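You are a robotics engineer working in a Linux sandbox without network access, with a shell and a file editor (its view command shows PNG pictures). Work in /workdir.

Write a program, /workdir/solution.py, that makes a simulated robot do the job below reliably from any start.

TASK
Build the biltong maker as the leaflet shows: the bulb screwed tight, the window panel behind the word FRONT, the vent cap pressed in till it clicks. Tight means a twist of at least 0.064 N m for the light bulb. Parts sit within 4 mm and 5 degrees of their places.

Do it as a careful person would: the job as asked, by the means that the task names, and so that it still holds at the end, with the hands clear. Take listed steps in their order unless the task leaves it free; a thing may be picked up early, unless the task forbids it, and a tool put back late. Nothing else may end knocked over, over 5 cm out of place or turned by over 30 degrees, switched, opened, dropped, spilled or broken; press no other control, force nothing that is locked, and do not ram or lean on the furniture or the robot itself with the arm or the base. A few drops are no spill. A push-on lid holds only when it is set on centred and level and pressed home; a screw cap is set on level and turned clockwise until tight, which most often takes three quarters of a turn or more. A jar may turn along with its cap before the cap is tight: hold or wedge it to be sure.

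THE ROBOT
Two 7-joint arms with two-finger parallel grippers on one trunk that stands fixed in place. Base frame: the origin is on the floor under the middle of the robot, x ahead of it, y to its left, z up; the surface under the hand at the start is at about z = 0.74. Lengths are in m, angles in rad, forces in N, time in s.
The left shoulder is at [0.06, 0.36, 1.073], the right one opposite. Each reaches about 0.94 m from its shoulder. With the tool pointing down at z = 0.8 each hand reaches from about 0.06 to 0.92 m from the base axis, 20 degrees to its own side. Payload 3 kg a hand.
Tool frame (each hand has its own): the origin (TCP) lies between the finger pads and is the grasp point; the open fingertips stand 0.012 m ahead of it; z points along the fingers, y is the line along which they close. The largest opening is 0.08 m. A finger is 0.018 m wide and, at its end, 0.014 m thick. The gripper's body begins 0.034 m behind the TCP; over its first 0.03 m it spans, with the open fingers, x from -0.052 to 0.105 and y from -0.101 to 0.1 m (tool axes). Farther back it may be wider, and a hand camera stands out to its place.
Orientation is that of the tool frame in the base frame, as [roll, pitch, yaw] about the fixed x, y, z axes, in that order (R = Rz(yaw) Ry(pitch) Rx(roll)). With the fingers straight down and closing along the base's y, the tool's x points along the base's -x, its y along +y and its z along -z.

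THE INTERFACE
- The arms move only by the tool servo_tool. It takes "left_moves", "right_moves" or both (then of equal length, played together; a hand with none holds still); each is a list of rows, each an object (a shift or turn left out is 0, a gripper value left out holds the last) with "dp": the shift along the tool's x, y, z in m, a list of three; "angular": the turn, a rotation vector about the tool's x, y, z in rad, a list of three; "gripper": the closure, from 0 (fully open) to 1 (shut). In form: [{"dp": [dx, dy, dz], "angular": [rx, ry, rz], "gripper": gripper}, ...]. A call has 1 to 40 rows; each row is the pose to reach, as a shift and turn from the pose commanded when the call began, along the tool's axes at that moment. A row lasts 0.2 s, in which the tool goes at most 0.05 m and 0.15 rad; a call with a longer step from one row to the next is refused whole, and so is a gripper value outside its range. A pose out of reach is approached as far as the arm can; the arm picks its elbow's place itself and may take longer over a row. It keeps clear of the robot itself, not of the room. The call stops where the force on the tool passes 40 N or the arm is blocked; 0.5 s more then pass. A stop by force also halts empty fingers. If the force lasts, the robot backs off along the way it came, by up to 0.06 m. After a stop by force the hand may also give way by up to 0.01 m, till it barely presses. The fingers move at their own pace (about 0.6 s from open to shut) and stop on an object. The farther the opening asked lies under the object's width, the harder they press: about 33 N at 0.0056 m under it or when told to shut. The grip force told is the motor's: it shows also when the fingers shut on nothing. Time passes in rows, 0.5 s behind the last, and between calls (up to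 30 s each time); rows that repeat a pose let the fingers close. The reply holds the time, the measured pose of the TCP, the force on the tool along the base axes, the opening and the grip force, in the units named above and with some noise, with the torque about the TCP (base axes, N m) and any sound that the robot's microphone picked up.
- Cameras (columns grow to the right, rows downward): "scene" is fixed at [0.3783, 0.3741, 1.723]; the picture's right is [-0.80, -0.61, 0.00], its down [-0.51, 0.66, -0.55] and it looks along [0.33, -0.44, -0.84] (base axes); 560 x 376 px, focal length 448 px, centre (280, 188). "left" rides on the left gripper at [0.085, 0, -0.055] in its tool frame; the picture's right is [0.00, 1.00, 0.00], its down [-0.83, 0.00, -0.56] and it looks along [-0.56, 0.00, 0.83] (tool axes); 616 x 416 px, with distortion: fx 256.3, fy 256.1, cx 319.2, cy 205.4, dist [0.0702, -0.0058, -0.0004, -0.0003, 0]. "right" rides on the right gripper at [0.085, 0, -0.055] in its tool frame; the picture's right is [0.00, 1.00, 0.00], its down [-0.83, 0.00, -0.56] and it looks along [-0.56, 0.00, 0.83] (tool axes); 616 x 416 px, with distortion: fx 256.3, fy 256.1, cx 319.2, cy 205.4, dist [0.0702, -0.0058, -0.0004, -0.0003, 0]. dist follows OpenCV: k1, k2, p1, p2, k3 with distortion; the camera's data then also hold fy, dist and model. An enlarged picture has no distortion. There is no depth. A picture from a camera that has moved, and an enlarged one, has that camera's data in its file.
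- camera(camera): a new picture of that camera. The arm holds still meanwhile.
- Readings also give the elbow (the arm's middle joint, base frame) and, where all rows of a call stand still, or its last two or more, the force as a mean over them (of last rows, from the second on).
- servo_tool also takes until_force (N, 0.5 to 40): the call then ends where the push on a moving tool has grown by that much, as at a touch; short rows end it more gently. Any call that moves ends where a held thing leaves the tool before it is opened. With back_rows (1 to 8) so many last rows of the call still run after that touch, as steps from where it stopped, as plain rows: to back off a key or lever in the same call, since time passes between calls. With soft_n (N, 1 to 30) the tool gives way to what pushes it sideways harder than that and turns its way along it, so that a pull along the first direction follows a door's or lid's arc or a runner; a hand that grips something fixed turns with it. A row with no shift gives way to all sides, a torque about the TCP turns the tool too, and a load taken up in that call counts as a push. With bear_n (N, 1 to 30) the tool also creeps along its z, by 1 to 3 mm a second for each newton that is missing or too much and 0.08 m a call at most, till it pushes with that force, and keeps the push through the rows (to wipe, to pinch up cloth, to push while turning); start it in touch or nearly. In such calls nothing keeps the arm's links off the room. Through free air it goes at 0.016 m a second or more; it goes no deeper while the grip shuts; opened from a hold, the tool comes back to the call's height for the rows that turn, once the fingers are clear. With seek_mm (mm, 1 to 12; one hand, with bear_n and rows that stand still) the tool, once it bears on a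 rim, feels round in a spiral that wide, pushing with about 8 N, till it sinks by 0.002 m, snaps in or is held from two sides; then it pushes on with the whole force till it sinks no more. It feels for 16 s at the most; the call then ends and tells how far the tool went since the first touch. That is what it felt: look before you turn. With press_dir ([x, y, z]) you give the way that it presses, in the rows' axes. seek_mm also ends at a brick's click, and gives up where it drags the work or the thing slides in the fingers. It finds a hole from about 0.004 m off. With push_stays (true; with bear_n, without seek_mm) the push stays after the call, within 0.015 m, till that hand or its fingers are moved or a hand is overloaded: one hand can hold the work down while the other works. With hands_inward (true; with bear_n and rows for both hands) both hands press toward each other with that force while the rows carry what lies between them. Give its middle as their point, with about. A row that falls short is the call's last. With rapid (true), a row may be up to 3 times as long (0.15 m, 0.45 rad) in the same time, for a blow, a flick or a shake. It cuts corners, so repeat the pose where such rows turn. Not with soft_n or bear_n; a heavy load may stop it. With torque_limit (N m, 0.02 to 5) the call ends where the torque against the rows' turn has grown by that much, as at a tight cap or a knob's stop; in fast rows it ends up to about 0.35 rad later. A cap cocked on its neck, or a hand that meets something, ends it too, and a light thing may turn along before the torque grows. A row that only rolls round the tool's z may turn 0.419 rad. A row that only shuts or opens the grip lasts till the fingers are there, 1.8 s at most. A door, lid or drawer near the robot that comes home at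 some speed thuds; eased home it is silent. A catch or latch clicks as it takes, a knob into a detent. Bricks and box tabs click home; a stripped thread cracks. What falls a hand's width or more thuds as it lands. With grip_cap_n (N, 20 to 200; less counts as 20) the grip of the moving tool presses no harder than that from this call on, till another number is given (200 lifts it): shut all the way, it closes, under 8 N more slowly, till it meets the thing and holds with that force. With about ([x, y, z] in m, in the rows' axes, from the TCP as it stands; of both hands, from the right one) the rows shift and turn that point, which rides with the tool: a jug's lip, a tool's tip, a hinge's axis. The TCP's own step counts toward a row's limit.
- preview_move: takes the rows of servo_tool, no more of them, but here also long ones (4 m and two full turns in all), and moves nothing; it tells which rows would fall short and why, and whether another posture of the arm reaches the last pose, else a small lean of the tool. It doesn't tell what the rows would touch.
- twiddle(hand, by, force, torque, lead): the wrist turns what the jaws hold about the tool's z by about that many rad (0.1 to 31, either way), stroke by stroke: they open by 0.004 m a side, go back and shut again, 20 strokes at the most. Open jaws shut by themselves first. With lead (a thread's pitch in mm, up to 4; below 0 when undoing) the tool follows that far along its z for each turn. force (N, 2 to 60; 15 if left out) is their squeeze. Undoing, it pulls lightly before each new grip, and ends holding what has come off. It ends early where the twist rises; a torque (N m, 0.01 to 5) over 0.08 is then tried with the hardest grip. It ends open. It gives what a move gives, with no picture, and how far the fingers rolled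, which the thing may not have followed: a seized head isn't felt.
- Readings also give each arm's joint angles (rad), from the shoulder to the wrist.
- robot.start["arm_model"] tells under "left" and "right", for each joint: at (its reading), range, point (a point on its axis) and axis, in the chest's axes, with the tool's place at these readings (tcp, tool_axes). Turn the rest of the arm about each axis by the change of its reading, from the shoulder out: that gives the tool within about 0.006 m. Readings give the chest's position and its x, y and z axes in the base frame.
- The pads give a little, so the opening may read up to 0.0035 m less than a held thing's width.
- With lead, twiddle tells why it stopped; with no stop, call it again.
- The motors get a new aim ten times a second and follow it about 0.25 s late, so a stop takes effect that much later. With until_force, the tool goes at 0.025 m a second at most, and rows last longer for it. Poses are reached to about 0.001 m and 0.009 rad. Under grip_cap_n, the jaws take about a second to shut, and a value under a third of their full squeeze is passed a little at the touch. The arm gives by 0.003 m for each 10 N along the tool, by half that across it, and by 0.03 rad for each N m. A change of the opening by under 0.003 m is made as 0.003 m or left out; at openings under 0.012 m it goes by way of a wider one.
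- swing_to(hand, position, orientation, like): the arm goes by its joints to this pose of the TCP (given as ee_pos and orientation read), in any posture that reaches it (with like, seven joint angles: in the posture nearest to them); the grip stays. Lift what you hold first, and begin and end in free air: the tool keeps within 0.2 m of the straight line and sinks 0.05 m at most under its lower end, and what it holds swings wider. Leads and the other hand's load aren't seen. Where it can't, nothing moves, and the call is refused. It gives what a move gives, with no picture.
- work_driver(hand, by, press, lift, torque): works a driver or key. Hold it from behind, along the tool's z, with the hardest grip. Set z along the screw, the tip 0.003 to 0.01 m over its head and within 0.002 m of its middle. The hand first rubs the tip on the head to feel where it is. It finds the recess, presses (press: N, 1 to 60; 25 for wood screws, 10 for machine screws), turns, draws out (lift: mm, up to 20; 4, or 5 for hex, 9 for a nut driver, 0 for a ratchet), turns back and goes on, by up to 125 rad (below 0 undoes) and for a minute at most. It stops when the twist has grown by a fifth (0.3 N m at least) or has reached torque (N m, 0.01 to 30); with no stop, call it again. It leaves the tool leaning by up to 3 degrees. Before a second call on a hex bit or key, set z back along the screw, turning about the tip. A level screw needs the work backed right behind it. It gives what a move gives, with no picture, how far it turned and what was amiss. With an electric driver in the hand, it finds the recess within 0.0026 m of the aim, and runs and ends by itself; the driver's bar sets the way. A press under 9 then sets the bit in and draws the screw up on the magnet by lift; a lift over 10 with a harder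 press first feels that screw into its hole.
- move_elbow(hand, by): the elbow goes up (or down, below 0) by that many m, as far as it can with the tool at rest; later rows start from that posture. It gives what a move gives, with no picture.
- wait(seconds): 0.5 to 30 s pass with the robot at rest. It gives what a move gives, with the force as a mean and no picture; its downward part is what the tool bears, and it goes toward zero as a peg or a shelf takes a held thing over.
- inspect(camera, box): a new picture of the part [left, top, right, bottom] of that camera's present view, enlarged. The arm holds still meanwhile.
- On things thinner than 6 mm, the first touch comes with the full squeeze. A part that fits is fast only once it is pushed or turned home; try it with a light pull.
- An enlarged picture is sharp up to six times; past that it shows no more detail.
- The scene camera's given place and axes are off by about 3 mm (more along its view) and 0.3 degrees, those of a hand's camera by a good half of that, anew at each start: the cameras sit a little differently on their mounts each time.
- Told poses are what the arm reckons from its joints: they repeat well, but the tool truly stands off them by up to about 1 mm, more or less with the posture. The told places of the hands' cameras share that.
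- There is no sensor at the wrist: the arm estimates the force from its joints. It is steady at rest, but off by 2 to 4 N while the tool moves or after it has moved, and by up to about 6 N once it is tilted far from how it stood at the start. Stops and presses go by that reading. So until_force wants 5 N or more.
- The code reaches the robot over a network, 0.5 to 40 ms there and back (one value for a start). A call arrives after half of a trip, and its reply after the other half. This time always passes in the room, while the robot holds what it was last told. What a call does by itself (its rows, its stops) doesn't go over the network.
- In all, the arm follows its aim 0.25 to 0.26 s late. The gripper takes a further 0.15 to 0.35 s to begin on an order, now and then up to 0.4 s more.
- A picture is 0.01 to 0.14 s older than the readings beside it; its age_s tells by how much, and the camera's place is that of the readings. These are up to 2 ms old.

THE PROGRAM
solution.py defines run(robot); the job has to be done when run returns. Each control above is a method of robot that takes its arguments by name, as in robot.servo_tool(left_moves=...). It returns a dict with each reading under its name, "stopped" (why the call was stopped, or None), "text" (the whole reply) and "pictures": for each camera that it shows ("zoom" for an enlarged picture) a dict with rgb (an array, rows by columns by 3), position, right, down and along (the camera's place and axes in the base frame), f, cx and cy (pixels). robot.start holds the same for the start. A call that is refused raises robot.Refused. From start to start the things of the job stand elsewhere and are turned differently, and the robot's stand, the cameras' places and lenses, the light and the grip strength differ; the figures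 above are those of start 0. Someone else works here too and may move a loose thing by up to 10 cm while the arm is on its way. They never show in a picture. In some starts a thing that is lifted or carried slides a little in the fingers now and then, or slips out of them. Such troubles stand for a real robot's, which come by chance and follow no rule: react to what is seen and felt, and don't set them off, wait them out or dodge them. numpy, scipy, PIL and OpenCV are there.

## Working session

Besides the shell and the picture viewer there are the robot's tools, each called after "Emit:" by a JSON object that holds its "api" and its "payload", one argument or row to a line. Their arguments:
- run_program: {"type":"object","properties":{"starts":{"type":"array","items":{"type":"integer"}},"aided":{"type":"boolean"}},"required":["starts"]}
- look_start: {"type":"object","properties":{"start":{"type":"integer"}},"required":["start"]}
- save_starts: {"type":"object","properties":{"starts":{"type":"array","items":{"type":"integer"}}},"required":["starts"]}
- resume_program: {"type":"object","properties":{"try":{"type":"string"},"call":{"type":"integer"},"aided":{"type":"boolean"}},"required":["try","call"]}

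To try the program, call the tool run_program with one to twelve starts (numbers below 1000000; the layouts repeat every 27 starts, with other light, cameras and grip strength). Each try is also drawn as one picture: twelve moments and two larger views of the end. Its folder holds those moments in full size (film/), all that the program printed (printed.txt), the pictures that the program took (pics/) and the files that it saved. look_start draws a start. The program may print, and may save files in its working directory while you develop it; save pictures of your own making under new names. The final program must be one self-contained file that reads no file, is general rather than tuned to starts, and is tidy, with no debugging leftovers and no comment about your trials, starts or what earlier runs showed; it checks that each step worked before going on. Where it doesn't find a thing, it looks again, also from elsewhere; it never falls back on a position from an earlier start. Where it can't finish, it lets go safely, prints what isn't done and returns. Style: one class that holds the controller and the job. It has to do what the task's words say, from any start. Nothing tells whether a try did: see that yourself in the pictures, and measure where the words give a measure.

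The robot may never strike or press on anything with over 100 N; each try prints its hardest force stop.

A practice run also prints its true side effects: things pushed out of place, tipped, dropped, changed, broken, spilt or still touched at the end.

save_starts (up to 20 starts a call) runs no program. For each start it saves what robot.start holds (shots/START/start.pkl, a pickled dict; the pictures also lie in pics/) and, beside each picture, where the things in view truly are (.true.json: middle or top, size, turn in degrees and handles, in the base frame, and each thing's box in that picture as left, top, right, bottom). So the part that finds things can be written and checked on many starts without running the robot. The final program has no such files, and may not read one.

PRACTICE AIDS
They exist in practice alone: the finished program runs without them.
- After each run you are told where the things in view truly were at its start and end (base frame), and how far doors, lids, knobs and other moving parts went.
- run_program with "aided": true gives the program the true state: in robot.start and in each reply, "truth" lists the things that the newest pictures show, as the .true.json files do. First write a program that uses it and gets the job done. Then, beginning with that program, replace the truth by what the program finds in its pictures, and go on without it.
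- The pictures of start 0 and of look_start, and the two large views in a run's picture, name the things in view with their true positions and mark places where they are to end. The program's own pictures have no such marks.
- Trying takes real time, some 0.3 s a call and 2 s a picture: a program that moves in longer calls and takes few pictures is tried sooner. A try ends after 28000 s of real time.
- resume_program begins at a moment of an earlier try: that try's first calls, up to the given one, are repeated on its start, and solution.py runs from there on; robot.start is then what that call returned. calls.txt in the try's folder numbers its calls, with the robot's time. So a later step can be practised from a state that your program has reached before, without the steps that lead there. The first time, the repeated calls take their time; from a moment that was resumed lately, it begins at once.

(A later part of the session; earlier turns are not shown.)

View /workdir/w/chk132.png

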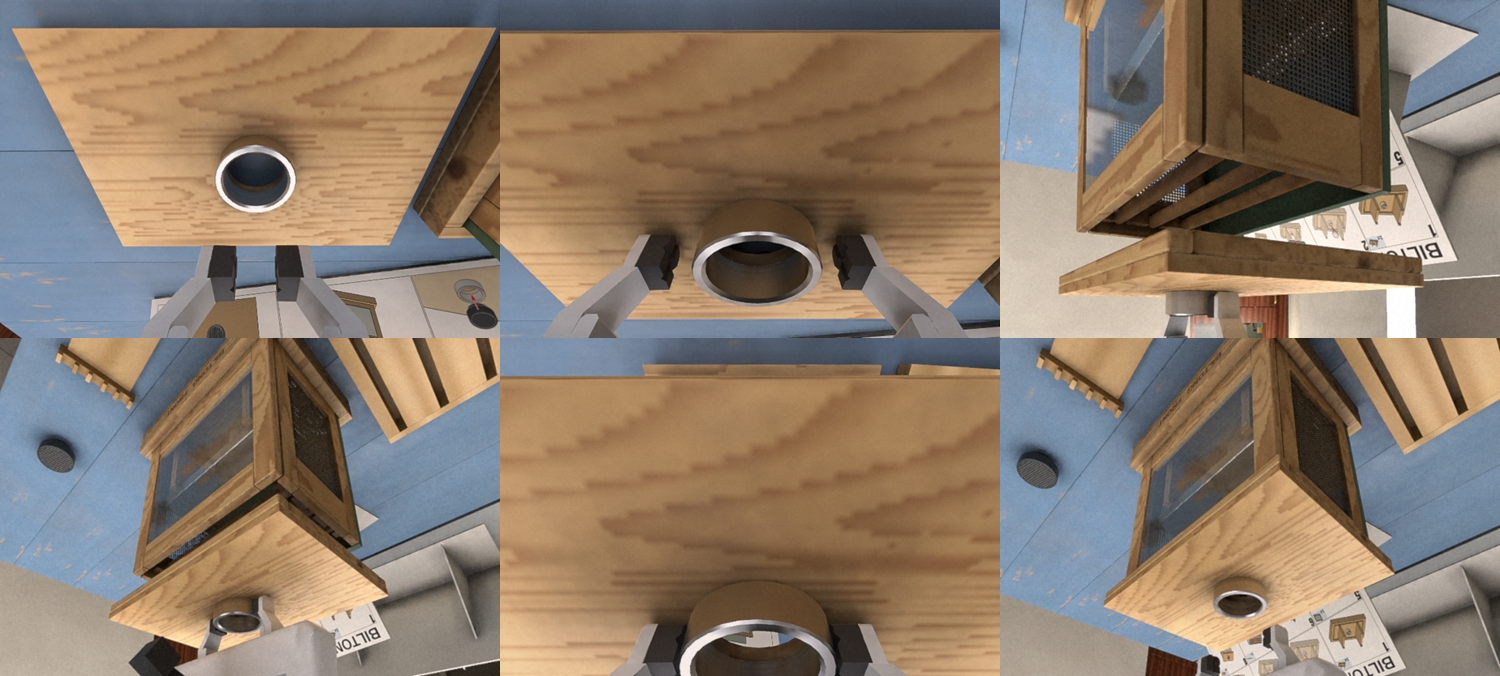

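Emit:
{"api": "run_program", "payload": {
  "starts": [140,141,142,143,144,145,146,147,148,149,150,151]
}}

```text
start 140: the program ran to its end; ended at 877 s after 368 calls; force stops 0; side effects: none; picture: runs/048_start140/film.png
truly, at the start (base frame, m): back panel middle [0.677, 0.261, 0.866], turned 2.0 degrees; window panel middle [0.68, 0.157, 0.866], turned 2.0 degrees; gauze panel middle [0.678, 0.215, 0.865], turned 2.0 degrees; gauze panel middle [0.681, 0.111, 0.865], turned 2.0 degrees; drip pan middle [0.52, -0.43, 0.749], turned -85.0 degrees; hanging rod middle [0.498, -0.105, 0.76], turned -90.0 degrees; hanging rod middle [0.466, -0.15, 0.746], turned -92.0 degrees; hanging rod middle [0.568, -0.104, 0.76], turned -90.0 degrees; vented lid middle [0.712, -0.406, 0.758], turned -92.0 degrees; light bulb middle [0.493, 0.048, 0.78], turned -98.0 degrees; vent cap middle [0.555, -0.274, 0.752], turned -101.0 degrees; rod rest middle [0.532, -0.104, 0.75], turned -90.0 degrees; bulb stand middle [0.493, 0.048, 0.752], turned -98.0 degrees; grooved base middle [0.695, -0.12, 0.804], turned -90.0 degrees; panel holder middle [0.679, 0.18, 0.758], turned -88.0 degrees
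truly, at the end (base frame, m): back panel middle [0.761, -0.12, 0.869], turned -90.0 degrees; window panel middle [0.626, -0.119, 0.869], turned -90.0 degrees; gauze panel middle [0.694, -0.018, 0.869], turned 180.0 degrees; gauze panel middle [0.693, -0.221, 0.869], turned 0.0 degrees; drip pan middle [0.694, -0.118, 0.867], turned 90.0 degrees; hanging rod middle [0.658, -0.118, 0.971], turned -90.0 degrees; hanging rod middle [0.693, -0.119, 0.971], turned -90.0 degrees; hanging rod middle [0.729, -0.119, 0.971], turned -90.0 degrees; vented lid middle [0.692, -0.119, 0.995], turned -90.0 degrees; light bulb middle [0.693, -0.12, 0.815], turned -98.0 degrees; vent cap middle [0.692, -0.119, 1.015], turned -101.0 degrees
The biltong maker is built.

start 141: the program ran to its end; ended at 1031 s after 449 calls; force stops 0; side effects: none; picture: runs/048_start141/film.png
truly, at the start (base frame, m): back panel middle [0.796, 0.435, 0.866], turned 16.0 degrees; window panel middle [0.824, 0.335, 0.866], turned 16.0 degrees; gauze panel middle [0.808, 0.39, 0.865], turned 16.0 degrees; gauze panel middle [0.837, 0.29, 0.865], turned 16.0 degrees; drip pan middle [0.694, -0.316, 0.749], turned -106.0 degrees; hanging rod middle [0.597, 0.044, 0.76], turned -91.0 degrees; hanging rod middle [0.632, 0.044, 0.76], turned -91.0 degrees; hanging rod middle [0.667, 0.043, 0.76], turned -91.0 degrees; vented lid middle [0.893, -0.295, 0.758], turned 82.0 degrees; light bulb middle [0.612, 0.26, 0.78], turned -71.0 degrees; vent cap middle [0.649, -0.125, 0.752], turned -94.0 degrees
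truly, at the end (base frame, m): back panel middle [0.836, 0.058, 0.869], turned -91.0 degrees; window panel middle [0.701, 0.061, 0.869], turned -91.0 degrees; gauze panel middle [0.77, 0.161, 0.869], turned 179.0 degrees; gauze panel middle [0.768, -0.042, 0.869], turned -1.0 degrees; drip pan middle [0.768, 0.062, 0.867], turned -91.0 degrees; hanging rod middle [0.768, 0.06, 0.971], turned -91.0 degrees; hanging rod middle [0.734, 0.06, 0.971], turned -90.0 degrees; hanging rod middle [0.804, 0.059, 0.971], turned 89.0 degrees; vented lid middle [0.768, 0.06, 0.995], turned 89.0 degrees; light bulb middle [0.769, 0.06, 0.815], turned -71.0 degrees; vent cap middle [0.768, 0.06, 1.015], turned -95.0 degrees
Trouble: the holder is not where it was seen.
The biltong maker is built.

start 142: the program ran to its end; ended at 1042 s after 450 calls; force stops 0; side effects: none; picture: runs/048_start142/film.png
truly, at the start (base frame, m): back panel middle [0.828, 0.324, 0.866], turned -6.0 degrees; window panel middle [0.818, 0.221, 0.866], turned -6.0 degrees; gauze panel middle [0.823, 0.278, 0.865], turned -6.0 degrees; gauze panel middle [0.813, 0.175, 0.865], turned -6.0 degrees; drip pan middle [0.635, -0.381, 0.749], turned -89.0 degrees; hanging rod middle [0.578, -0.03, 0.746], turned -97.0 degrees; hanging rod middle [0.636, -0.073, 0.76], turned -92.0 degrees; hanging rod middle [0.671, -0.074, 0.76], turned -92.0 degrees; vented lid middle [0.842, -0.482, 0.758], turned 0.0 degrees; light bulb middle [0.623, 0.076, 0.78], turned -83.0 degrees; vent cap middle [0.593, -0.23, 0.752], turned -100.0 degrees; bulb stand middle [0.624, 0.076, 0.752], turned -83.0 degrees; panel holder middle [0.82, 0.243, 0.758], turned -96.0 degrees; rod rest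 middle [0.635, -0.073, 0.75], turned -92.0 degrees; grooved base middle [0.795, -0.07, 0.804], turned -90.0 degrees
truly, at the end (base frame, m): back panel middle [0.843, -0.105, 0.869], turned -90.0 degrees; window panel middle [0.708, -0.105, 0.869], turned -90.0 degrees; gauze panel middle [0.775, -0.003, 0.87], turned 180.0 degrees; gauze panel middle [0.776, -0.207, 0.87], turned 0.0 degrees; drip pan middle [0.776, -0.105, 0.867], turned -90.0 degrees; hanging rod middle [0.775, -0.106, 0.971], turned -90.0 degrees; hanging rod middle [0.74, -0.104, 0.971], turned -90.0 degrees; hanging rod middle [0.811, -0.105, 0.971], turned -90.0 degrees; vented lid middle [0.776, -0.105, 0.995], turned 90.0 degrees; light bulb middle [0.775, -0.105, 0.815], turned -82.0 degrees; vent cap middle [0.776, -0.105, 1.015], turned -100.0 degrees
Trouble: the pan slipped out of the fingers.
The biltong maker is built.

start 143: the program ran to its end; ended at 964 s after 395 calls; force stops 0; side effects: none; picture: runs/048_start143/film.png
truly, at the start (base frame, m): back panel middle [0.745, 0.333, 0.866], turned 18.0 degrees; window panel middle [0.776, 0.234, 0.866], turned 18.0 degrees; gauze panel middle [0.759, 0.289, 0.865], turned 18.0 degrees; gauze panel middle [0.79, 0.19, 0.865], turned 18.0 degrees; drip pan middle [0.57, -0.316, 0.749], turned -94.0 degrees; hanging rod middle [0.509, -0.02, 0.76], turned -91.0 degrees; hanging rod middle [0.464, -0.001, 0.746], turned 87.0 degrees; hanging rod middle [0.579, -0.021, 0.76], turned -91.0 degrees; vented lid middle [0.752, -0.305, 0.758], turned -98.0 degrees; light bulb middle [0.522, 0.158, 0.78], turned -88.0 degrees; vent cap middle [0.49, -0.17, 0.752], turned -87.0 degrees; bulb stand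 middle [0.522, 0.158, 0.752], turned -88.0 degrees; rod rest middle [0.544, -0.021, 0.75], turned -91.0 degrees; grooved base middle [0.695, -0.02, 0.804], turned -90.0 degrees; panel holder middle [0.769, 0.256, 0.758], turned -72.0 degrees
truly, at the end (base frame, m): back panel middle [0.761, -0.02, 0.869], turned -90.0 degrees; window panel middle [0.626, -0.02, 0.869], turned -90.0 degrees; gauze panel middle [0.695, 0.082, 0.87], turned -180.0 degrees; gauze panel middle [0.694, -0.122, 0.87], turned 0.0 degrees; drip pan middle [0.694, -0.019, 0.867], turned -90.0 degrees; hanging rod middle [0.694, -0.02, 0.971], turned -90.0 degrees; hanging rod middle [0.66, -0.022, 0.971], turned 90.0 degrees; hanging rod middle [0.729, -0.022, 0.971], turned -90.0 degrees; vented lid middle [0.693, -0.02, 0.995], turned -90.0 degrees; light bulb middle [0.694, -0.02, 0.815], turned -88.0 degrees; vent cap middle [0.693, -0.02, 1.015], turned -14.0 degrees
Trouble: the cap slipped out of the fingers.
The biltong maker is built.

start 144: the program ran to its end; ended at 1028 s after 439 calls; force stops 0; side effects: none; picture: runs/048_start144/film.png
truly, at the start (base frame, m): back panel middle [0.783, 0.327, 0.866], turned 9.0 degrees; window panel middle [0.799, 0.225, 0.866], turned 9.0 degrees; gauze panel middle [0.79, 0.282, 0.865], turned 9.0 degrees; gauze panel middle [0.806, 0.179, 0.865], turned 9.0 degrees; drip pan middle [0.666, -0.399, 0.749], turned 102.0 degrees; hanging rod middle [0.562, -0.064, 0.746], turned -98.0 degrees; hanging rod middle [0.64, -0.052, 0.76], turned -93.0 degrees; hanging rod middle [0.675, -0.053, 0.76], turned -93.0 degrees; vented lid middle [0.853, -0.443, 0.758], turned -91.0 degrees; light bulb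 middle [0.602, 0.136, 0.78], turned -84.0 degrees; vent cap middle [0.654, -0.2, 0.752], turned -98.0 degrees; bulb stand middle [0.602, 0.136, 0.752], turned -84.0 degrees
truly, at the end (base frame, m): back panel middle [0.847, -0.106, 0.869], turned -90.0 degrees; window panel middle [0.712, -0.108, 0.869], turned -90.0 degrees; gauze panel middle [0.78, -0.005, 0.87], turned 180.0 degrees; gauze panel middle [0.78, -0.209, 0.869], turned 0.0 degrees; drip pan middle [0.78, -0.105, 0.867], turned 91.0 degrees; hanging rod middle [0.78, -0.107, 0.971], turned -90.0 degrees; hanging rod middle [0.746, -0.107, 0.971], turned -90.0 degrees; hanging rod middle [0.815, -0.108, 0.971], turned -90.0 degrees; vented lid middle [0.779, -0.106, 0.995], turned -90.0 degrees; light bulb middle [0.78, -0.107, 0.815], turned -82.0 degrees; vent cap middle [0.779, -0.106, 1.015], turned -99.0 degrees
The biltong maker is built.

start 145: the program ran to its end; ended at 1018 s after 432 calls; force stops 0; side effects: none; picture: runs/048_start145/film.png
truly, at the start (base frame, m): back panel middle [0.763, 0.291, 0.866], turned -6.0 degrees; window panel middle [0.752, 0.188, 0.866], turned -6.0 degrees; gauze panel middle [0.758, 0.245, 0.865], turned -6.0 degrees; gauze panel middle [0.747, 0.142, 0.865], turned -6.0 degrees; drip pan middle [0.665, -0.429, 0.749], turned -93.0 degrees; hanging rod middle [0.573, -0.264, 0.746], turned 89.0 degrees; hanging rod middle [0.631, -0.12, 0.76], turned -90.0 degrees; hanging rod middle [0.666, -0.12, 0.76], turned -90.0 degrees; vented lid middle [0.85, -0.408, 0.758], turned -87.0 degrees; light bulb middle [0.585, 0.036, 0.78], turned -101.0 degrees; vent cap middle [0.663, -0.278, 0.752], turned -86.0 degrees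; bulb stand middle [0.585, 0.036, 0.752], turned -101.0 degrees; panel holder middle [0.754, 0.21, 0.758], turned -96.0 degrees; rod rest middle [0.63, -0.12, 0.75], turned -90.0 degrees
truly, at the end (base frame, m): back panel middle [0.839, -0.141, 0.869], turned -91.0 degrees; window panel middle [0.704, -0.14, 0.869], turned -91.0 degrees; gauze panel middle [0.772, -0.039, 0.87], turned 180.0 degrees; gauze panel middle [0.77, -0.243, 0.869], turned -1.0 degrees; drip pan middle [0.77, -0.139, 0.867], turned -91.0 degrees; hanging rod middle [0.77, -0.141, 0.971], turned 89.0 degrees; hanging rod middle [0.737, -0.141, 0.971], turned -91.0 degrees; hanging rod middle [0.805, -0.141, 0.971], turned -91.0 degrees; vented lid middle [0.77, -0.14, 0.995], turned -91.0 degrees; light bulb middle [0.771, -0.141, 0.815], turned -101.0 degrees; vent cap middle [0.77, -0.14, 1.015], turned -86.0 degrees
The biltong maker is built.

start 146: the program ran to its end; ended at 1016 s after 421 calls; force stops 0; side effects: none; picture: runs/048_start146/film.png
truly, at the start (base frame, m): back panel middle [0.787, 0.444, 0.866], turned 18.0 degrees; window panel middle [0.819, 0.346, 0.866], turned 18.0 degrees; gauze panel middle [0.801, 0.4, 0.865], turned 18.0 degrees; gauze panel middle [0.833, 0.302, 0.865], turned 18.0 degrees; drip pan middle [0.635, -0.286, 0.749], turned 85.0 degrees; hanging rod middle [0.587, 0.03, 0.76], turned -78.0 degrees; hanging rod middle [0.621, 0.037, 0.76], turned -78.0 degrees; hanging rod middle [0.655, 0.044, 0.76], turned -78.0 degrees; vented lid middle [0.868, -0.25, 0.758], turned -99.0 degrees; light bulb middle [0.594, 0.25, 0.78], turned -66.0 degrees; vent cap middle [0.624, -0.13, 0.752], turned -119.0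 degrees; rod rest middle [0.621, 0.037, 0.75], turned -78.0 degrees; grooved base middle [0.795, 0.03, 0.804], turned -90.0 degrees
truly, at the end (base frame, m): back panel middle [0.841, 0.06, 0.869], turned -90.0 degrees; window panel middle [0.706, 0.059, 0.869], turned -90.0 degrees; gauze panel middle [0.772, 0.162, 0.87], turned 180.0 degrees; gauze panel middle [0.773, -0.042, 0.869], turned 0.0 degrees; drip pan middle [0.773, 0.062, 0.867], turned 90.0 degrees; hanging rod middle [0.772, 0.059, 0.971], turned -90.0 degrees; hanging rod middle [0.807, 0.059, 0.971], turned -90.0 degrees; hanging rod middle [0.738, 0.06, 0.971], turned -90.0 degrees; vented lid middle [0.773, 0.06, 0.995], turned -90.0 degrees; light bulb middle [0.773, 0.06, 0.815], turned -65.0 degrees; vent cap middle [0.773, 0.06, 1.015], turned -119.0 degrees
Trouble: the rod slipped out of the fingers.
The biltong maker is built.

start 147: the program ran to its end; ended at 966 s after 398 calls; force stops 0; side effects: none; picture: runs/048_start147/film.png
truly, at the start (base frame, m): back panel middle [0.767, 0.386, 0.866], turned 23.0 degrees; window panel middle [0.808, 0.291, 0.866], turned 23.0 degrees; gauze panel middle [0.785, 0.344, 0.865], turned 23.0 degrees; gauze panel middle [0.826, 0.248, 0.865], turned 23.0 degrees; drip pan middle [0.595, -0.326, 0.749], turned -92.0 degrees; hanging rod middle [0.51, -0.065, 0.746], turned 95.0 degrees; hanging rod middle [0.581, -0.02, 0.76], turned -90.0 degrees; hanging rod middle [0.616, -0.02, 0.76], turned -90.0 degrees; vented lid middle [0.767, -0.325, 0.758], turned -98.0 degrees; light bulb middle [0.548, 0.18, 0.78], turned -113.0 degrees; vent cap middle [0.576, -0.167, 0.752], turned -78.0 degrees; bulb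 stand middle [0.548, 0.18, 0.752], turned -113.0 degrees; panel holder middle [0.799, 0.311, 0.758], turned -67.0 degrees; rod rest middle [0.58, -0.02, 0.75], turned -90.0 degrees; grooved base middle [0.745, -0.02, 0.804], turned -90.0 degrees
truly, at the end (base frame, m): back panel middle [0.812, -0.019, 0.869], turned -90.0 degrees; window panel middle [0.677, -0.019, 0.869], turned -90.0 degrees; gauze panel middle [0.744, 0.083, 0.87], turned 180.0 degrees; gauze panel middle [0.745, -0.122, 0.869], turned 0.0 degrees; drip pan middle [0.745, -0.018, 0.867], turned -90.0 degrees; hanging rod middle [0.71, -0.019, 0.971], turned 90.0 degrees; hanging rod middle [0.744, -0.021, 0.971], turned -90.0 degrees; hanging rod middle [0.78, -0.02, 0.971], turned -90.0 degrees; vented lid middle [0.744, -0.019, 0.995], turned -90.0 degrees; light bulb middle [0.744, -0.02, 0.815], turned -111.0 degrees; vent cap middle [0.744, -0.019, 1.015], turned -79.0 degrees
Trouble: the fingers didn't get round the rod.
The biltong maker is built.

start 148: the program ran to its end; ended at 988 s after 358 calls; force stops 0; side effects: none; picture: runs/048_start148/film.png
truly, at the start (base frame, m): back panel middle [0.831, 0.287, 0.866], turned -12.0 degrees; window panel middle [0.81, 0.185, 0.866], turned -12.0 degrees; gauze panel middle [0.822, 0.242, 0.865], turned -12.0 degrees; gauze panel middle [0.801, 0.14, 0.865], turned -12.0 degrees; drip pan middle [0.58, -0.377, 0.749], turned -95.0 degrees; hanging rod middle [0.549, -0.052, 0.76], turned -99.0 degrees; hanging rod middle [0.584, -0.057, 0.76], turned -99.0 degrees; hanging rod middle [0.619, -0.062, 0.76], turned -99.0 degrees; vented lid middle [0.801, -0.385, 0.758], turned -117.0 degrees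; light bulb middle [0.551, 0.147, 0.78], turned -99.0 degrees; vent cap middle [0.585, -0.223, 0.752], turned -106.0 degrees; bulb stand middle [0.551, 0.147, 0.752], turned -99.0 degrees; panel holder middle [0.815, 0.207, 0.758], turned -102.0 degrees; rod rest middle [0.583, -0.057, 0.75], turned -99.0 degrees; grooved base middle [0.745, -0.07, 0.804], turned -90.0 degrees
truly, at the end (base frame, m): back panel middle [0.811, -0.069, 0.869], turned -90.0 degrees; window panel middle [0.676, -0.07, 0.869], turned -90.0 degrees; gauze panel middle [0.743, 0.034, 0.87], turned -180.0 degrees; gauze panel middle [0.744, -0.172, 0.869], turned 0.0 degrees; drip pan middle [0.743, -0.069, 0.867], turned -90.0 degrees; hanging rod middle [0.708, -0.069, 0.971], turned -90.0 degrees; hanging rod middle [0.614, -0.072, 0.763], turned -95.0 degrees; hanging rod middle [0.778, -0.068, 0.971], turned -90.0 degrees; vented lid middle [0.801, -0.385, 0.758], turned -117.0 degrees; light bulb middle [0.743, -0.07, 0.815], turned -99.0 degrees; vent cap middle [0.585, -0.223, 0.752], turned -106.0 degrees
Trouble: the rod slipped out of the fingers.
Trouble: there is no place to lay a rod aside.
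Trouble: there is no place to lay a rod aside.
Trouble: there is no place to lay a rod aside.
Trouble: there is no place to lay a rod aside.
Not done: hang a rod, put the lid on, set the vent cap in, press the vent cap till it clicks.

start 149: the program ran to its end; ended at 863 s after 377 calls; force stops 0; side effects: none; picture: runs/048_start149/film.png
truly, at the start (base frame, m): back panel middle [0.801, 0.382, 0.866], turned -23.0 degrees; window panel middle [0.761, 0.286, 0.866], turned -23.0 degrees; gauze panel middle [0.783, 0.339, 0.865], turned -23.0 degrees; gauze panel middle [0.743, 0.243, 0.865], turned -23.0 degrees; drip pan middle [0.563, -0.334, 0.749], turned -86.0 degrees; hanging rod middle [0.496, -0.02, 0.76], turned -90.0 degrees; hanging rod middle [0.531, -0.02, 0.76], turned -90.0 degrees; hanging rod middle [0.586, 0.012, 0.746], turned -89.0 degrees; vented lid middle [0.731, -0.352, 0.758], turned 90.0 degrees; light bulb middle [0.534, 0.179, 0.78], turned -64.0 degrees; vent cap middle [0.525, -0.175, 0.752], turned -103.0 degrees; panel holder middle [0.77, 0.306, 0.758], turned -113.0 degrees; bulb stand middle [0.534, 0.179, 0.752], turned -64.0 degrees; rod rest middle [0.53, -0.02, 0.75], turned -90.0 degrees; grooved base middle [0.695, -0.02, 0.804], turned -90.0 degrees
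truly, at the end (base frame, m): back panel middle [0.781, -0.021, 0.869], turned -91.0 degrees; window panel middle [0.645, -0.018, 0.869], turned -91.0 degrees; gauze panel middle [0.715, 0.083, 0.869], turned 179.0 degrees; gauze panel middle [0.711, -0.121, 0.869], turned -1.0 degrees; drip pan middle [0.713, -0.02, 0.867], turned -91.0 degrees; hanging rod middle [0.714, -0.02, 0.971], turned -91.0 degrees; hanging rod middle [0.748, -0.02, 0.971], turned -91.0 degrees; vented lid middle [0.714, -0.019, 0.995], turned 89.0 degrees; light bulb middle [0.713, -0.019, 0.815], turned -64.0 degrees; vent cap middle [0.714, -0.019, 1.015], turned -101.0 degrees
The biltong maker is built.

start 150: the program ran to its end; ended at 1066 s after 455 calls; force stops 0; side effects: none; picture: runs/048_start150/film.png
truly, at the start (base frame, m): back panel middle [0.785, 0.249, 0.866], turned 25.0 degrees; window panel middle [0.829, 0.155, 0.866], turned 25.0 degrees; gauze panel middle [0.805, 0.208, 0.865], turned 25.0 degrees; gauze panel middle [0.849, 0.114, 0.865], turned 25.0 degrees; drip pan middle [0.643, -0.44, 0.749], turned -84.0 degrees; hanging rod middle [0.594, -0.116, 0.76], turned -89.0 degrees; hanging rod middle [0.629, -0.116, 0.76], turned -89.0 degrees; hanging rod middle [0.664, -0.115, 0.76], turned -89.0 degrees; vented lid middle [0.814, -0.42, 0.758], turned -90.0 degrees; light bulb middle [0.617, 0.059, 0.78], turned -85.0 degrees; vent cap middle [0.62, -0.273, 0.752], turned 180.0 degrees; bulb stand middle [0.617, 0.059, 0.752], turned -85.0 degrees; rod rest middle [0.628, -0.116, 0.75], turned -89.0 degrees; panel holder middle [0.82, 0.176, 0.758], turned -65.0 degrees
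truly, at the end (base frame, m): back panel middle [0.836, -0.147, 0.869], turned 90.0 degrees; window panel middle [0.701, -0.146, 0.869], turned -90.0 degrees; gauze panel middle [0.769, -0.044, 0.87], turned 180.0 degrees; gauze panel middle [0.768, -0.249, 0.869], turned -1.0 degrees; drip pan middle [0.769, -0.145, 0.867], turned -90.0 degrees; hanging rod middle [0.769, -0.144, 0.971], turned -90.0 degrees; hanging rod middle [0.734, -0.145, 0.971], turned -90.0 degrees; hanging rod middle [0.803, -0.147, 0.971], turned -90.0 degrees; vented lid middle [0.768, -0.146, 0.995], turned -91.0 degrees; light bulb middle [0.768, -0.147, 0.815], turned -83.0 degrees; vent cap middle [0.768, -0.146, 1.015], turned -180.0 degrees
Trouble: the pan slipped out of the fingers.
The biltong maker is built.

start 151: the program ran to its end; ended at 911 s after 379 calls; force stops 0; side effects: none; picture: runs/048_start151/film.png
truly, at the start (base frame, m): back panel middle [0.774, 0.39, 0.866], turned -16.0 degrees; window panel middle [0.744, 0.29, 0.866], turned -16.0 degrees; gauze panel middle [0.761, 0.345, 0.865], turned -16.0 degrees; gauze panel middle [0.731, 0.246, 0.865], turned -16.0 degrees; drip pan middle [0.593, -0.365, 0.749], turned -79.0 degrees; hanging rod middle [0.535, -0.015, 0.76], turned -91.0 degrees; hanging rod middle [0.57, -0.016, 0.76], turned -91.0 degrees; hanging rod middle [0.605, -0.016, 0.76], turned -91.0 degrees; vented lid middle [0.798, -0.3, 0.758], turned -102.0 degrees; light bulb middle [0.541, 0.139, 0.78], turned -99.0 degrees; vent cap middle [0.599, -0.161, 0.752], turned -88.0 degrees; bulb stand middle [0.541, 0.139, 0.752], turned -99.0 degrees; panel holder middle [0.751, 0.312, 0.758], turned -106.0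 degrees; rod rest middle [0.57, -0.016, 0.75], turned -91.0 degrees; grooved base middle [0.745, -0.02, 0.804], turned -90.0 degrees
truly, at the end (base frame, m): back panel middle [0.812, -0.021, 0.869], turned -90.0 degrees; window panel middle [0.677, -0.02, 0.869], turned -90.0 degrees; gauze panel middle [0.745, 0.081, 0.869], turned 180.0 degrees; gauze panel middle [0.745, -0.122, 0.869], turned 0.0 degrees; drip pan middle [0.745, -0.02, 0.867], turned -90.0 degrees; hanging rod middle [0.71, -0.021, 0.971], turned -90.0 degrees; hanging rod middle [0.744, -0.02, 0.971], turned -90.0 degrees; hanging rod middle [0.779, -0.022, 0.971], turned -90.0 degrees; vented lid middle [0.744, -0.019, 0.995], turned -90.0 degrees; light bulb middle [0.744, -0.02, 0.815], turned -97.0 degrees; vent cap middle [0.744, -0.019, 1.015], turned -88.0 degrees
The biltong maker is built.
```

```bash
cd /workdir; grep -n "def " src/[5-7]*.py | cut -c1-150
```

```text
src/50_handle.py:4:    def strain(self, hand, poses, width, things):
src/50_handle.py:12:    def passing_costs(self, meetings, lefts, rights):
src/50_handle.py:28:    def lifting(self, item):
src/50_handle.py:35:    def taking_costs(self, hand, item, grips, things):
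src/50_handle.py:41:    def placing_costs(self, hand, item, grips, way, things):
src/50_handle.py:47:    def plan(self, item, way, things):
src/50_handle.py:78:    def spot(self, hand, item, sigma):
src/50_handle.py:82:    def grasp(self, hand, item, grip, sigma):
src/50_handle.py:105:    def lift(self, hand):
src/50_handle.py:118:    def release(self, hand, opening):
src/50_handle.py:124:    def pass_on(self, item, meeting, grip):
src/50_handle.py:131:    def give_up_grip(self, item):
src/50_handle.py:142:    def fetch(self, item, entry, path):
src/50_handle.py:163:    def sight(self, hand, anchors, directions):
src/50_handle.py:177:    def insert(self, hand, poses):
src/50_handle.py:182:        def sinking(leg):
src/50_handle.py:196:    def install(self, item, seats, entry, path, anchors, directions, across, shove=(0, 0, 0)):
src/50_handle.py:227:    def seat_of(self, item):
src/50_handle.py:237:    def seated(self, item, anchors):
src/50_handle.py:249:    def come_over(self, item, point, width, tilts=(0,)):
src/50_handle.py:264:    def put_back(self, hand):
src/50_handle.py:275:    def set_down(self, hand):
src/60_job.py:4:    def on_base(self, item, points=(0, 0, 0)):
src/60_job.py:8:    def anchors(self, *kinds):
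src/60_job.py:12:    def set_bulb(self, bulb):
src/60_job.py:14:        def over(height):
src/60_job.py:17:        def path(_):
src/60_job.py:23:    def tighten_bulb(self):
src/60_job.py:41:    def lay_pan(self, pan):
src/60_job.py:45:        def path(grip):
src/60_job.py:52:    def stand_wide(self, panel):
src/60_job.py:58:        def place(out=0.0, up=0.0, inward=0.0):
src/60_job.py:61:        def path(grip):
src/60_job.py:71:    def stand_gauze(self, panel, end):
src/60_job.py:75:        def place(along=0.0, out=0.0, up=0.0):
src/60_job.py:78:        def path(grip):
src/60_job.py:92:    def taking_cost(self, rod, things):
src/60_job.py:95:    def clear_base(self):
src/60_job.py:102:    def work_place(self):
src/60_job.py:109:    def make_room(self, rod):
src/60_job.py:117:    def draw_base_near(self):
src/60_job.py:121:    def rods_by_distance(self):
src/60_job.py:126:    def base_place(self, wish, things):
src/60_job.py:135:    def drag_base(self, goal):
src/60_job.py:147:    def free_place(self, rod, way, base_pose):
src/60_job.py:175:    def lay_aside(self, rod, way, base_pose):
src/60_job.py:182:    def hang_rod(self, rod):
src/60_job.py:184:        def effort(seat):
src/60_job.py:192:        def path(grip):
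src/60_job.py:206:    def put_lid(self, lid):
src/60_job.py:210:        def path(_):
src/60_job.py:226:    def set_cap(self, cap):
src/60_job.py:230:        def path(_):
src/60_job.py:237:    def press_cap(self):
src/70_steps.py:2:    def preparations(self):
src/70_steps.py:9:    def steps(self):
src/70_steps.py:23:    def loose(self, kind):
src/70_steps.py:28:    def succeeds(self, action, *arguments):
src/70_steps.py:36:    def attempt(self, step, part):
src/70_steps.py:46:    def let_go(self):
src/70_steps.py:52:    def build(self):
```

View /workdir/runs/048_start148/film.png

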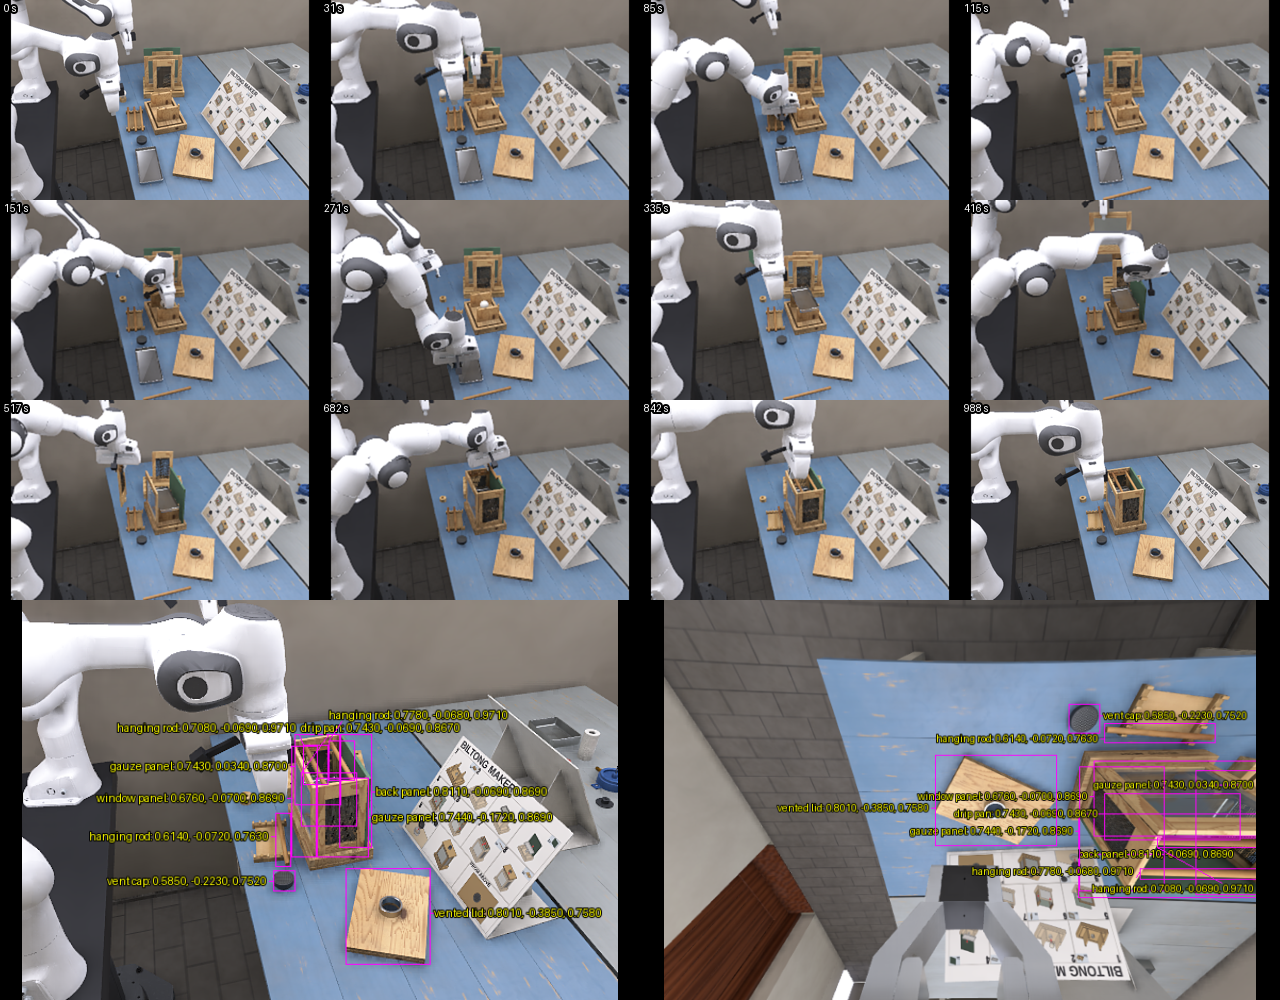

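```bash
cd /workdir; cat src/60_job.py src/70_steps.py
```

```text
    # The job

    def on_base(self, item, points=(0, 0, 0)):
        """Points of a thing, in the base's frame."""
        return apply(inverse(self.base.pose) @ item.pose, points)

    def anchors(self, *kinds):
        """The base and the panels of these kinds that stand in it, with how far they may be off."""
        return [(self.base, NEARLY), *((panel, LEANING) for panel in self.built_in(*kinds))]

    def set_bulb(self, bulb):
        """Stands the bulb in its socket."""
        def over(height):
            return self.base.pose @ shift(z=SOCKET_TOP + height)

        def path(_):
            return [over(0.004), *swaying(over(-0.005), 0.0015, 0.0015), over(-0.008), over(-0.01)]

        self.install(bulb, [shift(z=SOCKET_TOP - 0.01)], [over(0.09), over(0.012)], path,
                     self.anchors(), [(25, 25), (-25, 35)], (0.002, 0, 0))

    def tighten_bulb(self):
        """Turns the bulb till the twist at the wrist is well over what counts as tight."""
        bulb, opening = self.all_of("bulb")[0], HANDLING["bulb"].opening
        foot = SOCKET_TOP + np.clip(self.on_base(bulb)[2] - SOCKET_TOP + 0.002, -0.019, -0.01)
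        point = apply(self.base.pose, (0, 0, foot + BULB_GRIP))
        hand, grip = self.come_over(bulb, point, opening + 0.01)
        self.move(hand, grip, step=0.006, until_force=10)
        self.set_width(hand, opening)
        turning = (self.call("twiddle", hand=hand, by=25, torque=0.18, lead=2.8) for _ in range(4))
        tight = any("torque" in (reply["stopped"] or "") for reply in turning)
        self.release(hand, opening)
        if not tight:
            raise RuntimeError("the bulb has not come tight")
        bulb.seats = [shift(z=SOCKET_TOP - 0.019)]
        bulb.pose = self.base.pose @ bulb.seats[0]
        if not self.seated(bulb, self.anchors()):
            raise RuntimeError("the bulb is not all the way in")

    def lay_pan(self, pan):
        """Lays the pan on the uprights, between their pegs."""
        seat = shift(z=UPRIGHT_TOP)

        def path(grip):
            place, edge = self.base.pose @ seat, (0.05 * np.sign(grip[0, 3]), 0, 0)
            return [*edge_first(place, edge, 7, PEG_TOP - UPRIGHT_TOP, 0.004, 0.0013), place]

        entry = [self.base.pose @ shift(z=PEG_TOP + 0.025)]
        self.install(pan, [seat], entry, path, self.anchors(), [(30, 25), (90, 35)], (0.0015, 0, 0))

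    def stand_wide(self, panel):
        """Stands the window in the groove behind the word FRONT, or the back panel opposite."""
        end = 1 if panel.kind == "back" else -1
        lean = 15 * (end * self.base.pose[0, 0] > 0)
        seat = wide_seat(end)

        def place(out=0.0, up=0.0, inward=0.0):
            return self.base.pose @ seat @ shift(0, out, up) @ turn("x", inward)

        def path(grip):
            edge = (WIDE_HALF * np.sign(grip[0, 3]), 0, 0)
            over, *inside = edge_first(place(), edge, 4, BASE_TOP - GROOVE_FLOOR, 0.008, 0.002)
            return [over, *swaying(shift(z=-0.004) @ over), *inside,
                    place(0, 0.005), place(0.0016, 0.003, 0.5), place(0.0016, 0, 0.5)]

        entry = [place(0.025, 0.145, lean), place(0.012, 0.085, lean / 2), place(0.004, 0.042)]
        self.install(panel, [seat], entry, path, self.anchors(), [(45, 25), (90, 30)],
                     (0, 0.001, 0), shove=0.002 * place()[:3, 1])

    def stand_gauze(self, panel, end):
        """Brings a gauze panel in between the wide ones, its ledge inward, and stands it there."""
        seat = gauze_seat(end)

        def place(along=0.0, out=0.0, up=0.0):
            return self.base.pose @ seat @ shift(along, -out, up)

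        def path(grip):
            lead, up = np.sign(grip[0, 3]), BASE_TOP - GROOVE_FLOOR + 0.005
            corner = (lead * GAUZE_HALF, PANEL_HALF, 0)
            stops = (-0.003, 0.016, 6), (-0.003, 0, 6), (0.0015, 0, 6), (0.0015, 0, 0), (0, 0, 0)
            poses = [place(lead * along, out, up) @ about(corner, turn("xz", (9, lead * yaw)))
                     for along, out, yaw in stops]
            return [*poses, *swaying(shift(z=-0.0045) @ poses[-1]),
                    place(0, 0, up - 0.009) @ turn("x", 6), place(0, 0, up - 0.011),
                    place(0, 0, 0.005), place(0, -0.0012, 0.003), place(0, -0.0012)]

        entry = [place(0, 0.045, 0.045) @ turn("x", 5)]
        self.install(panel, [seat], entry, path, self.anchors("back", "window"),
                     [(60, 50), (0, 25)], (0, 0.001, 0))

    def taking_cost(self, rod, things):
        return self.plan(rod, [shift(z=0.06) @ rod.pose], things).cost

    def clear_base(self):
        """Moves the base back a little if a rod lies too close by it for the fingers."""
        rods = self.all_of("rod")
        if max(self.taking_cost(rod, self.others(*rods)) for rod in rods) >= FORBIDDEN:
            wish = self.base_start[:3, 3] + (0.025, 0, 0)
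            self.drag_base(self.base_place(wish, self.others(self.base)))

    def work_place(self):
        """Where the base is to stand: where it is, unless that is hard to reach."""
        if self.base_start[0, 3] < EASY_REACH:
            return self.base.pose
        shoulder = self.shoulders["left" if self.base_start[1, 3] > 0 else "right"]
        return self.base_place(shoulder, self.others(self.base, *self.all_of("rod")))

    def make_room(self, rod):
        """Lays a rod aside if the hand couldn't get at it once the panels stand."""
        rods, goal = self.rods_by_distance(), self.work_place()
        taken_before = rods[:[other is rod for other in rods].index(True) + 1]
        way, things = [goal @ rod_seat(0)], self.others(self.base, *taken_before) + [walls(goal)]
        if self.hand_with(rod) or self.plan(rod, way, things).cost > AWKWARD:
            self.lay_aside(rod, way, goal)

    def draw_base_near(self):
        if np.linalg.norm(self.work_place() - self.base.pose) > 0.005:
            self.drag_base(self.work_place())

    def rods_by_distance(self):
        """The loose rods, the farthest from the base first."""
        rods = [rod for rod in self.all_of("rod") if rod.seat is None]
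        return sorted(rods, key=lambda rod: -np.linalg.norm(self.on_base(rod)))

    def base_place(self, wish, things):
        """The free place nearest to the wish to which the base may be moved from its first one."""
        steps = np.array([step for step in product(np.arange(-0.04, 0.041, 0.002), repeat=2)
                          if np.hypot(*step) < BASE_PLAY])
        places = np.array([shift(*step) @ self.base_start for step in steps])
        gaps = clearance(places, box(0.085, 0.125, (0.001, BASE_TOP))[None], things)
        away = np.linalg.norm((places[:, :3, 3] - wish), axis=1)
        return places[(away + 0.01 * shortfall(gaps - 0.002, 0.002)).argmin()]

    def drag_base(self, goal):
        """Slides the base over the table by one of its uprights, and looks where it has got to."""
        plan = self.plan(self.base, [goal], self.others(self.base))
        self.grasp(plan.hand, self.base, plan.grip, NEARLY)
        self.move(plan.hand, goal @ plan.grip, step=0.003, until_force=30)
        self.release(plan.hand, HANDLING["base"].opening + 0.01)
        middle = apply(self.base.pose, [(0, 0, BASE_TOP)])
        views = [self.observe(plan.hand, middle, azimuth, 60, 0.3, skin_of(self.base))
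                 for azimuth in (30, -30)]
        if not self.refit(views, (self.base, ROUGHLY)) or distance(self.base.pose, goal) > 8:
            raise RuntimeError("the base is not where it was to go")

    def free_place(self, rod, way, base_pose):
        """A spot of bare table for a rod, from which it can go the way into a box at this pose."""
        xs, ys = (np.arange(low, high, 0.02) for low, high in WORKSPACE)
        places = np.array([shift(x, y, TABLE + ROD_RADIUS) @ turn("z", yaw)
                           for x, y, yaw in product(xs, ys, (0, 90))])
        room, now = box(0.035, ROD_HALF + 0.025, ROD_RADIUS), self.others(rod)
        spots = np.array([apply(place, box_skin(room, 0.02))[:, :2] for place in places])
        bare = bare_table(self.views, spots).all(1)
        places = places[bare & (clearance(places, room[None], now) > 0)]
        how, later = HANDLING["rod"], self.others(rod, self.base) + [walls(base_pose)]
        plain = places @ np.array([tool((0, 0, 0.006), yaw) for yaw in (90, -90)])[:, None]
        laying, hanging = [], []
        for hand in HANDS:
            there = self.strain(hand, plain[None], 2 * how.opening, later + [self.base]).min(0)
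            taking = (how.costs + self.taking_costs(hand, rod, how.grips, now)).min()
            placing = (how.costs + self.placing_costs(hand, rod, how.grips, way, later)).min()
            laying.append(there + {None: taking, hand: 0}.get(self.hand_with(rod), FORBIDDEN))
            hanging.append(there + placing)
        away = np.linalg.norm(places[:, :3, 3] - rod.pose[:3, 3], axis=1)
        elbow_room = clearance(places, box(0.11, 0.11, (0.06, 0.3))[None], later + [self.base])
        bother = away + shortfall(np.maximum(elbow_room + 0.05, 0), 0.08)
        likely = np.argsort(np.min(laying, 0) + np.min(hanging, 0) + bother)[:15:3]
        costs = [bother[i] + self.plan(rod, [shift(z=0.03) @ places[i], places[i]], now).cost
                 + self.plan(thing("rod", places[i]), way, later).cost for i in likely]
        if min(costs, default=FORBIDDEN) >= FORBIDDEN:
            raise RuntimeError("there is no place to lay a rod aside")
        return places[likely[np.argmin(costs)]]

    def lay_aside(self, rod, way, base_pose):
        place = self.free_place(rod, way, base_pose)
        hand, spin = self.fetch(rod, [shift(z=0.03) @ place], [place])
        self.insert(hand, [shift(z=height) @ place @ spin for height in (0.012, 0.003)])
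        self.release(hand, HANDLING["rod"].opening + 0.004)
        rod.pose = rod.home = place

    def hang_rod(self, rod):
        """Hangs a rod in the first free pair of notches that it can be got to with ease."""
        def effort(seat):
            way = [self.base.pose @ shift(z=up) @ seat for up in (0.05, 0)]
            return max(self.plan(rod, way, self.others(rod)).cost, AWKWARD)

        taken = [other.seat[0, 3] for other in self.built_in("rod")]
        seats = [seat for seat in map(rod_seat, (1, -1, 0)) if seat[0, 3] not in taken]
        seat = min(seats, key=effort)

        def path(grip):
            faces = [self.on_base(panel, (0, PANEL_HALF, PANEL_HEIGHT))[1]
                     for panel in self.all_of("gauze")]
            place = self.base.pose @ seat @ shift(y=np.mean(faces))
            play, depth = np.ptp(faces) / 2 - ROD_HALF, PANEL_HEIGHT - NOTCH_FLOOR
            pushed_back = np.sign(faces) * np.maximum(np.abs(faces), ROD_HALF)
            final = self.base.pose @ seat @ shift(y=pushed_back.mean())
            edge = (0, ROD_HALF * (1 if grip[1, 2] > 0 else -1), 0)
            poses = edge_first(place, edge, 6, depth, 0.005 - play, 0.002 + abs(play))
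            return [*poses, final @ shift(z=0.015), final]

        entry = [self.base.pose @ seat @ shift(z=0.05)]
        self.install(rod, seats, entry, path, self.anchors("gauze"), [(0, 30)], (0.001, 0, 0))

    def put_lid(self, lid):
        """Lays the lid on, one corner first, so that it draws in the panels that lean out."""
        seat = shift(z=BOX_TOP - LID_RIM)

        def path(_):
            faces = [(0, y, PANEL_HEIGHT) for y in (-PANEL_HALF, PANEL_HALF)]
            tops = np.vstack([self.on_base(panel, faces) for panel in self.all_of(*PANELS)])[:, :2]
            lead = np.where(tops.max(0) + tops.min(0) > 0, 1, -1)
            near, far = (tops * lead).max(0) - LID_INNER, (tops * lead).min(0) + LID_INNER
            tilt = turn("xy", (-2.5 * lead[1], 4 * lead[0]))
            dipped = about((*lead * LID_INNER, LID_RIM), tilt)
            wide, snug = lead * (near + 0.005), lead * (np.minimum(near, far) - (0.003, 0.0015))
            stops = [(wide, 0.014), (wide, 0.004), (snug, 0.004), ((0, 0), 0.003), ((0, 0), 0)]
            poses = [self.base.pose @ seat @ shift(*place, up) for place, up in stops]
            return [*(pose @ dipped for pose in poses[:3]), *poses[2:]]

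        entry = [self.base.pose @ shift(z=BOX_TOP + 0.04)]
        self.install(lid, [seat], entry, path, self.anchors(*PANELS), [(60, 5), (0, 10)],
                     (0.001, 0.001, 0))

    def set_cap(self, cap):
        """Sets the cap into the lid's collar."""
        lid, collar = self.all_of("lid")[0], shift(z=COLLAR_TOP)

        def path(_):
            return [lid.pose @ collar @ shift(z=height) for height in (0.004, -0.004)]

        seat, entry = lid.seat @ collar @ shift(z=-0.008), [lid.pose @ collar @ shift(z=0.012)]
        self.install(cap, [seat], entry, path, [(self.base, NEARLY), (lid, NEARLY)],
                     [(75, 15), (0, 15)], (0.0015, 0, 0))

    def press_cap(self):
        """Presses on the cap's middle with the shut fingertips."""
        cap = self.all_of("cap")[0]
        point = apply(self.base.pose @ cap.seat, (0, 0, CAP_TOP + FINGERTIP))
        hand, touch = self.come_over(cap, point, 0.0, (0, 15, 30))
        self.move(hand, shift(z=0.012) @ touch, step=0.012)
        self.move(hand, shift(z=-0.004) @ touch, step=0.003, until_force=6)
        self.call("servo_tool", **{hand + "_moves": [{}] * 15}, bear_n=30,
                  press_dir=(-self.pose(hand)[2, :3]).tolist())
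        self.move(hand, shift(z=RETREAT) @ self.pose(hand), step=0.012)
        self.set_width(hand, OPEN)
        if not any("snap" in sound or "click" in sound for sound in self.sounds):
            raise RuntimeError("the cap has not clicked")

    def preparations(self):
        """The steps that make room for the hands, each with the part that it moves."""
        yield self.clear_base, None
        for rod in self.rods_by_distance():
            yield self.make_room, rod
        yield self.draw_base_near, None

    def steps(self):
        """The steps in the leaflet's order, each with its name and the kind of part it fetches."""
        return [("set the bulb in", self.set_bulb, "bulb"),
                ("screw the bulb tight", self.tighten_bulb, None),
                ("lay the drip pan on", self.lay_pan, "pan"),
                ("stand the back panel in", self.stand_wide, "back"),
                ("stand the window panel in", self.stand_wide, "window"),
                *(("stand a gauze panel in", partial(self.stand_gauze, end=end), "gauze")
                  for end in (-1, 1)),
                *[("hang a rod", self.hang_rod, "rod")] * 3,
                ("put the lid on", self.put_lid, "lid"),
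                ("set the vent cap in", self.set_cap, "cap"),
                ("press the vent cap till it clicks", self.press_cap, None)]

    def loose(self, kind):
        """The part of this kind that is to be fetched next."""
        parts = self.rods_by_distance() if kind == "rod" else self.all_of(kind)
        return next((part for part in parts if part.seat is None), None)

    def succeeds(self, action, *arguments):
        try:
            action(*arguments)
        except (RuntimeError, ValueError, self.robot.Refused) as trouble:
            print(f"Trouble: {trouble}.")
            return False
        return True

    def attempt(self, step, part):
        """Does a step, looking the table over anew after each mishap; tells whether it got done."""
        for count in range(ATTEMPTS):
            if count and step != self.survey and not self.succeeds(self.find_again, part):
                continue
            if self.succeeds(step, *([part] if part else [])):
                return True
        self.let_go()
        return False

    def let_go(self):
        """Sets down whatever is still held."""
        for hand in HANDS:
            if self.held[hand] and not self.succeeds(self.put_back, hand) and self.held[hand]:
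                self.succeeds(self.set_down, hand)

    def build(self):
        to_do = self.steps()
        self.rise()
        if self.attempt(self.survey, None):
            for step, part in self.preparations():
                self.attempt(step, part)
            while to_do and self.attempt(to_do[0][1], self.loose(to_do[0][2])):
                to_do.pop(0)
        for hand in HANDS:
            self.succeeds(self.park, hand)
        left = ", ".join(name for name, _, _ in to_do)
        print(f"Not done: {left}." if left else "The biltong maker is built.")
```

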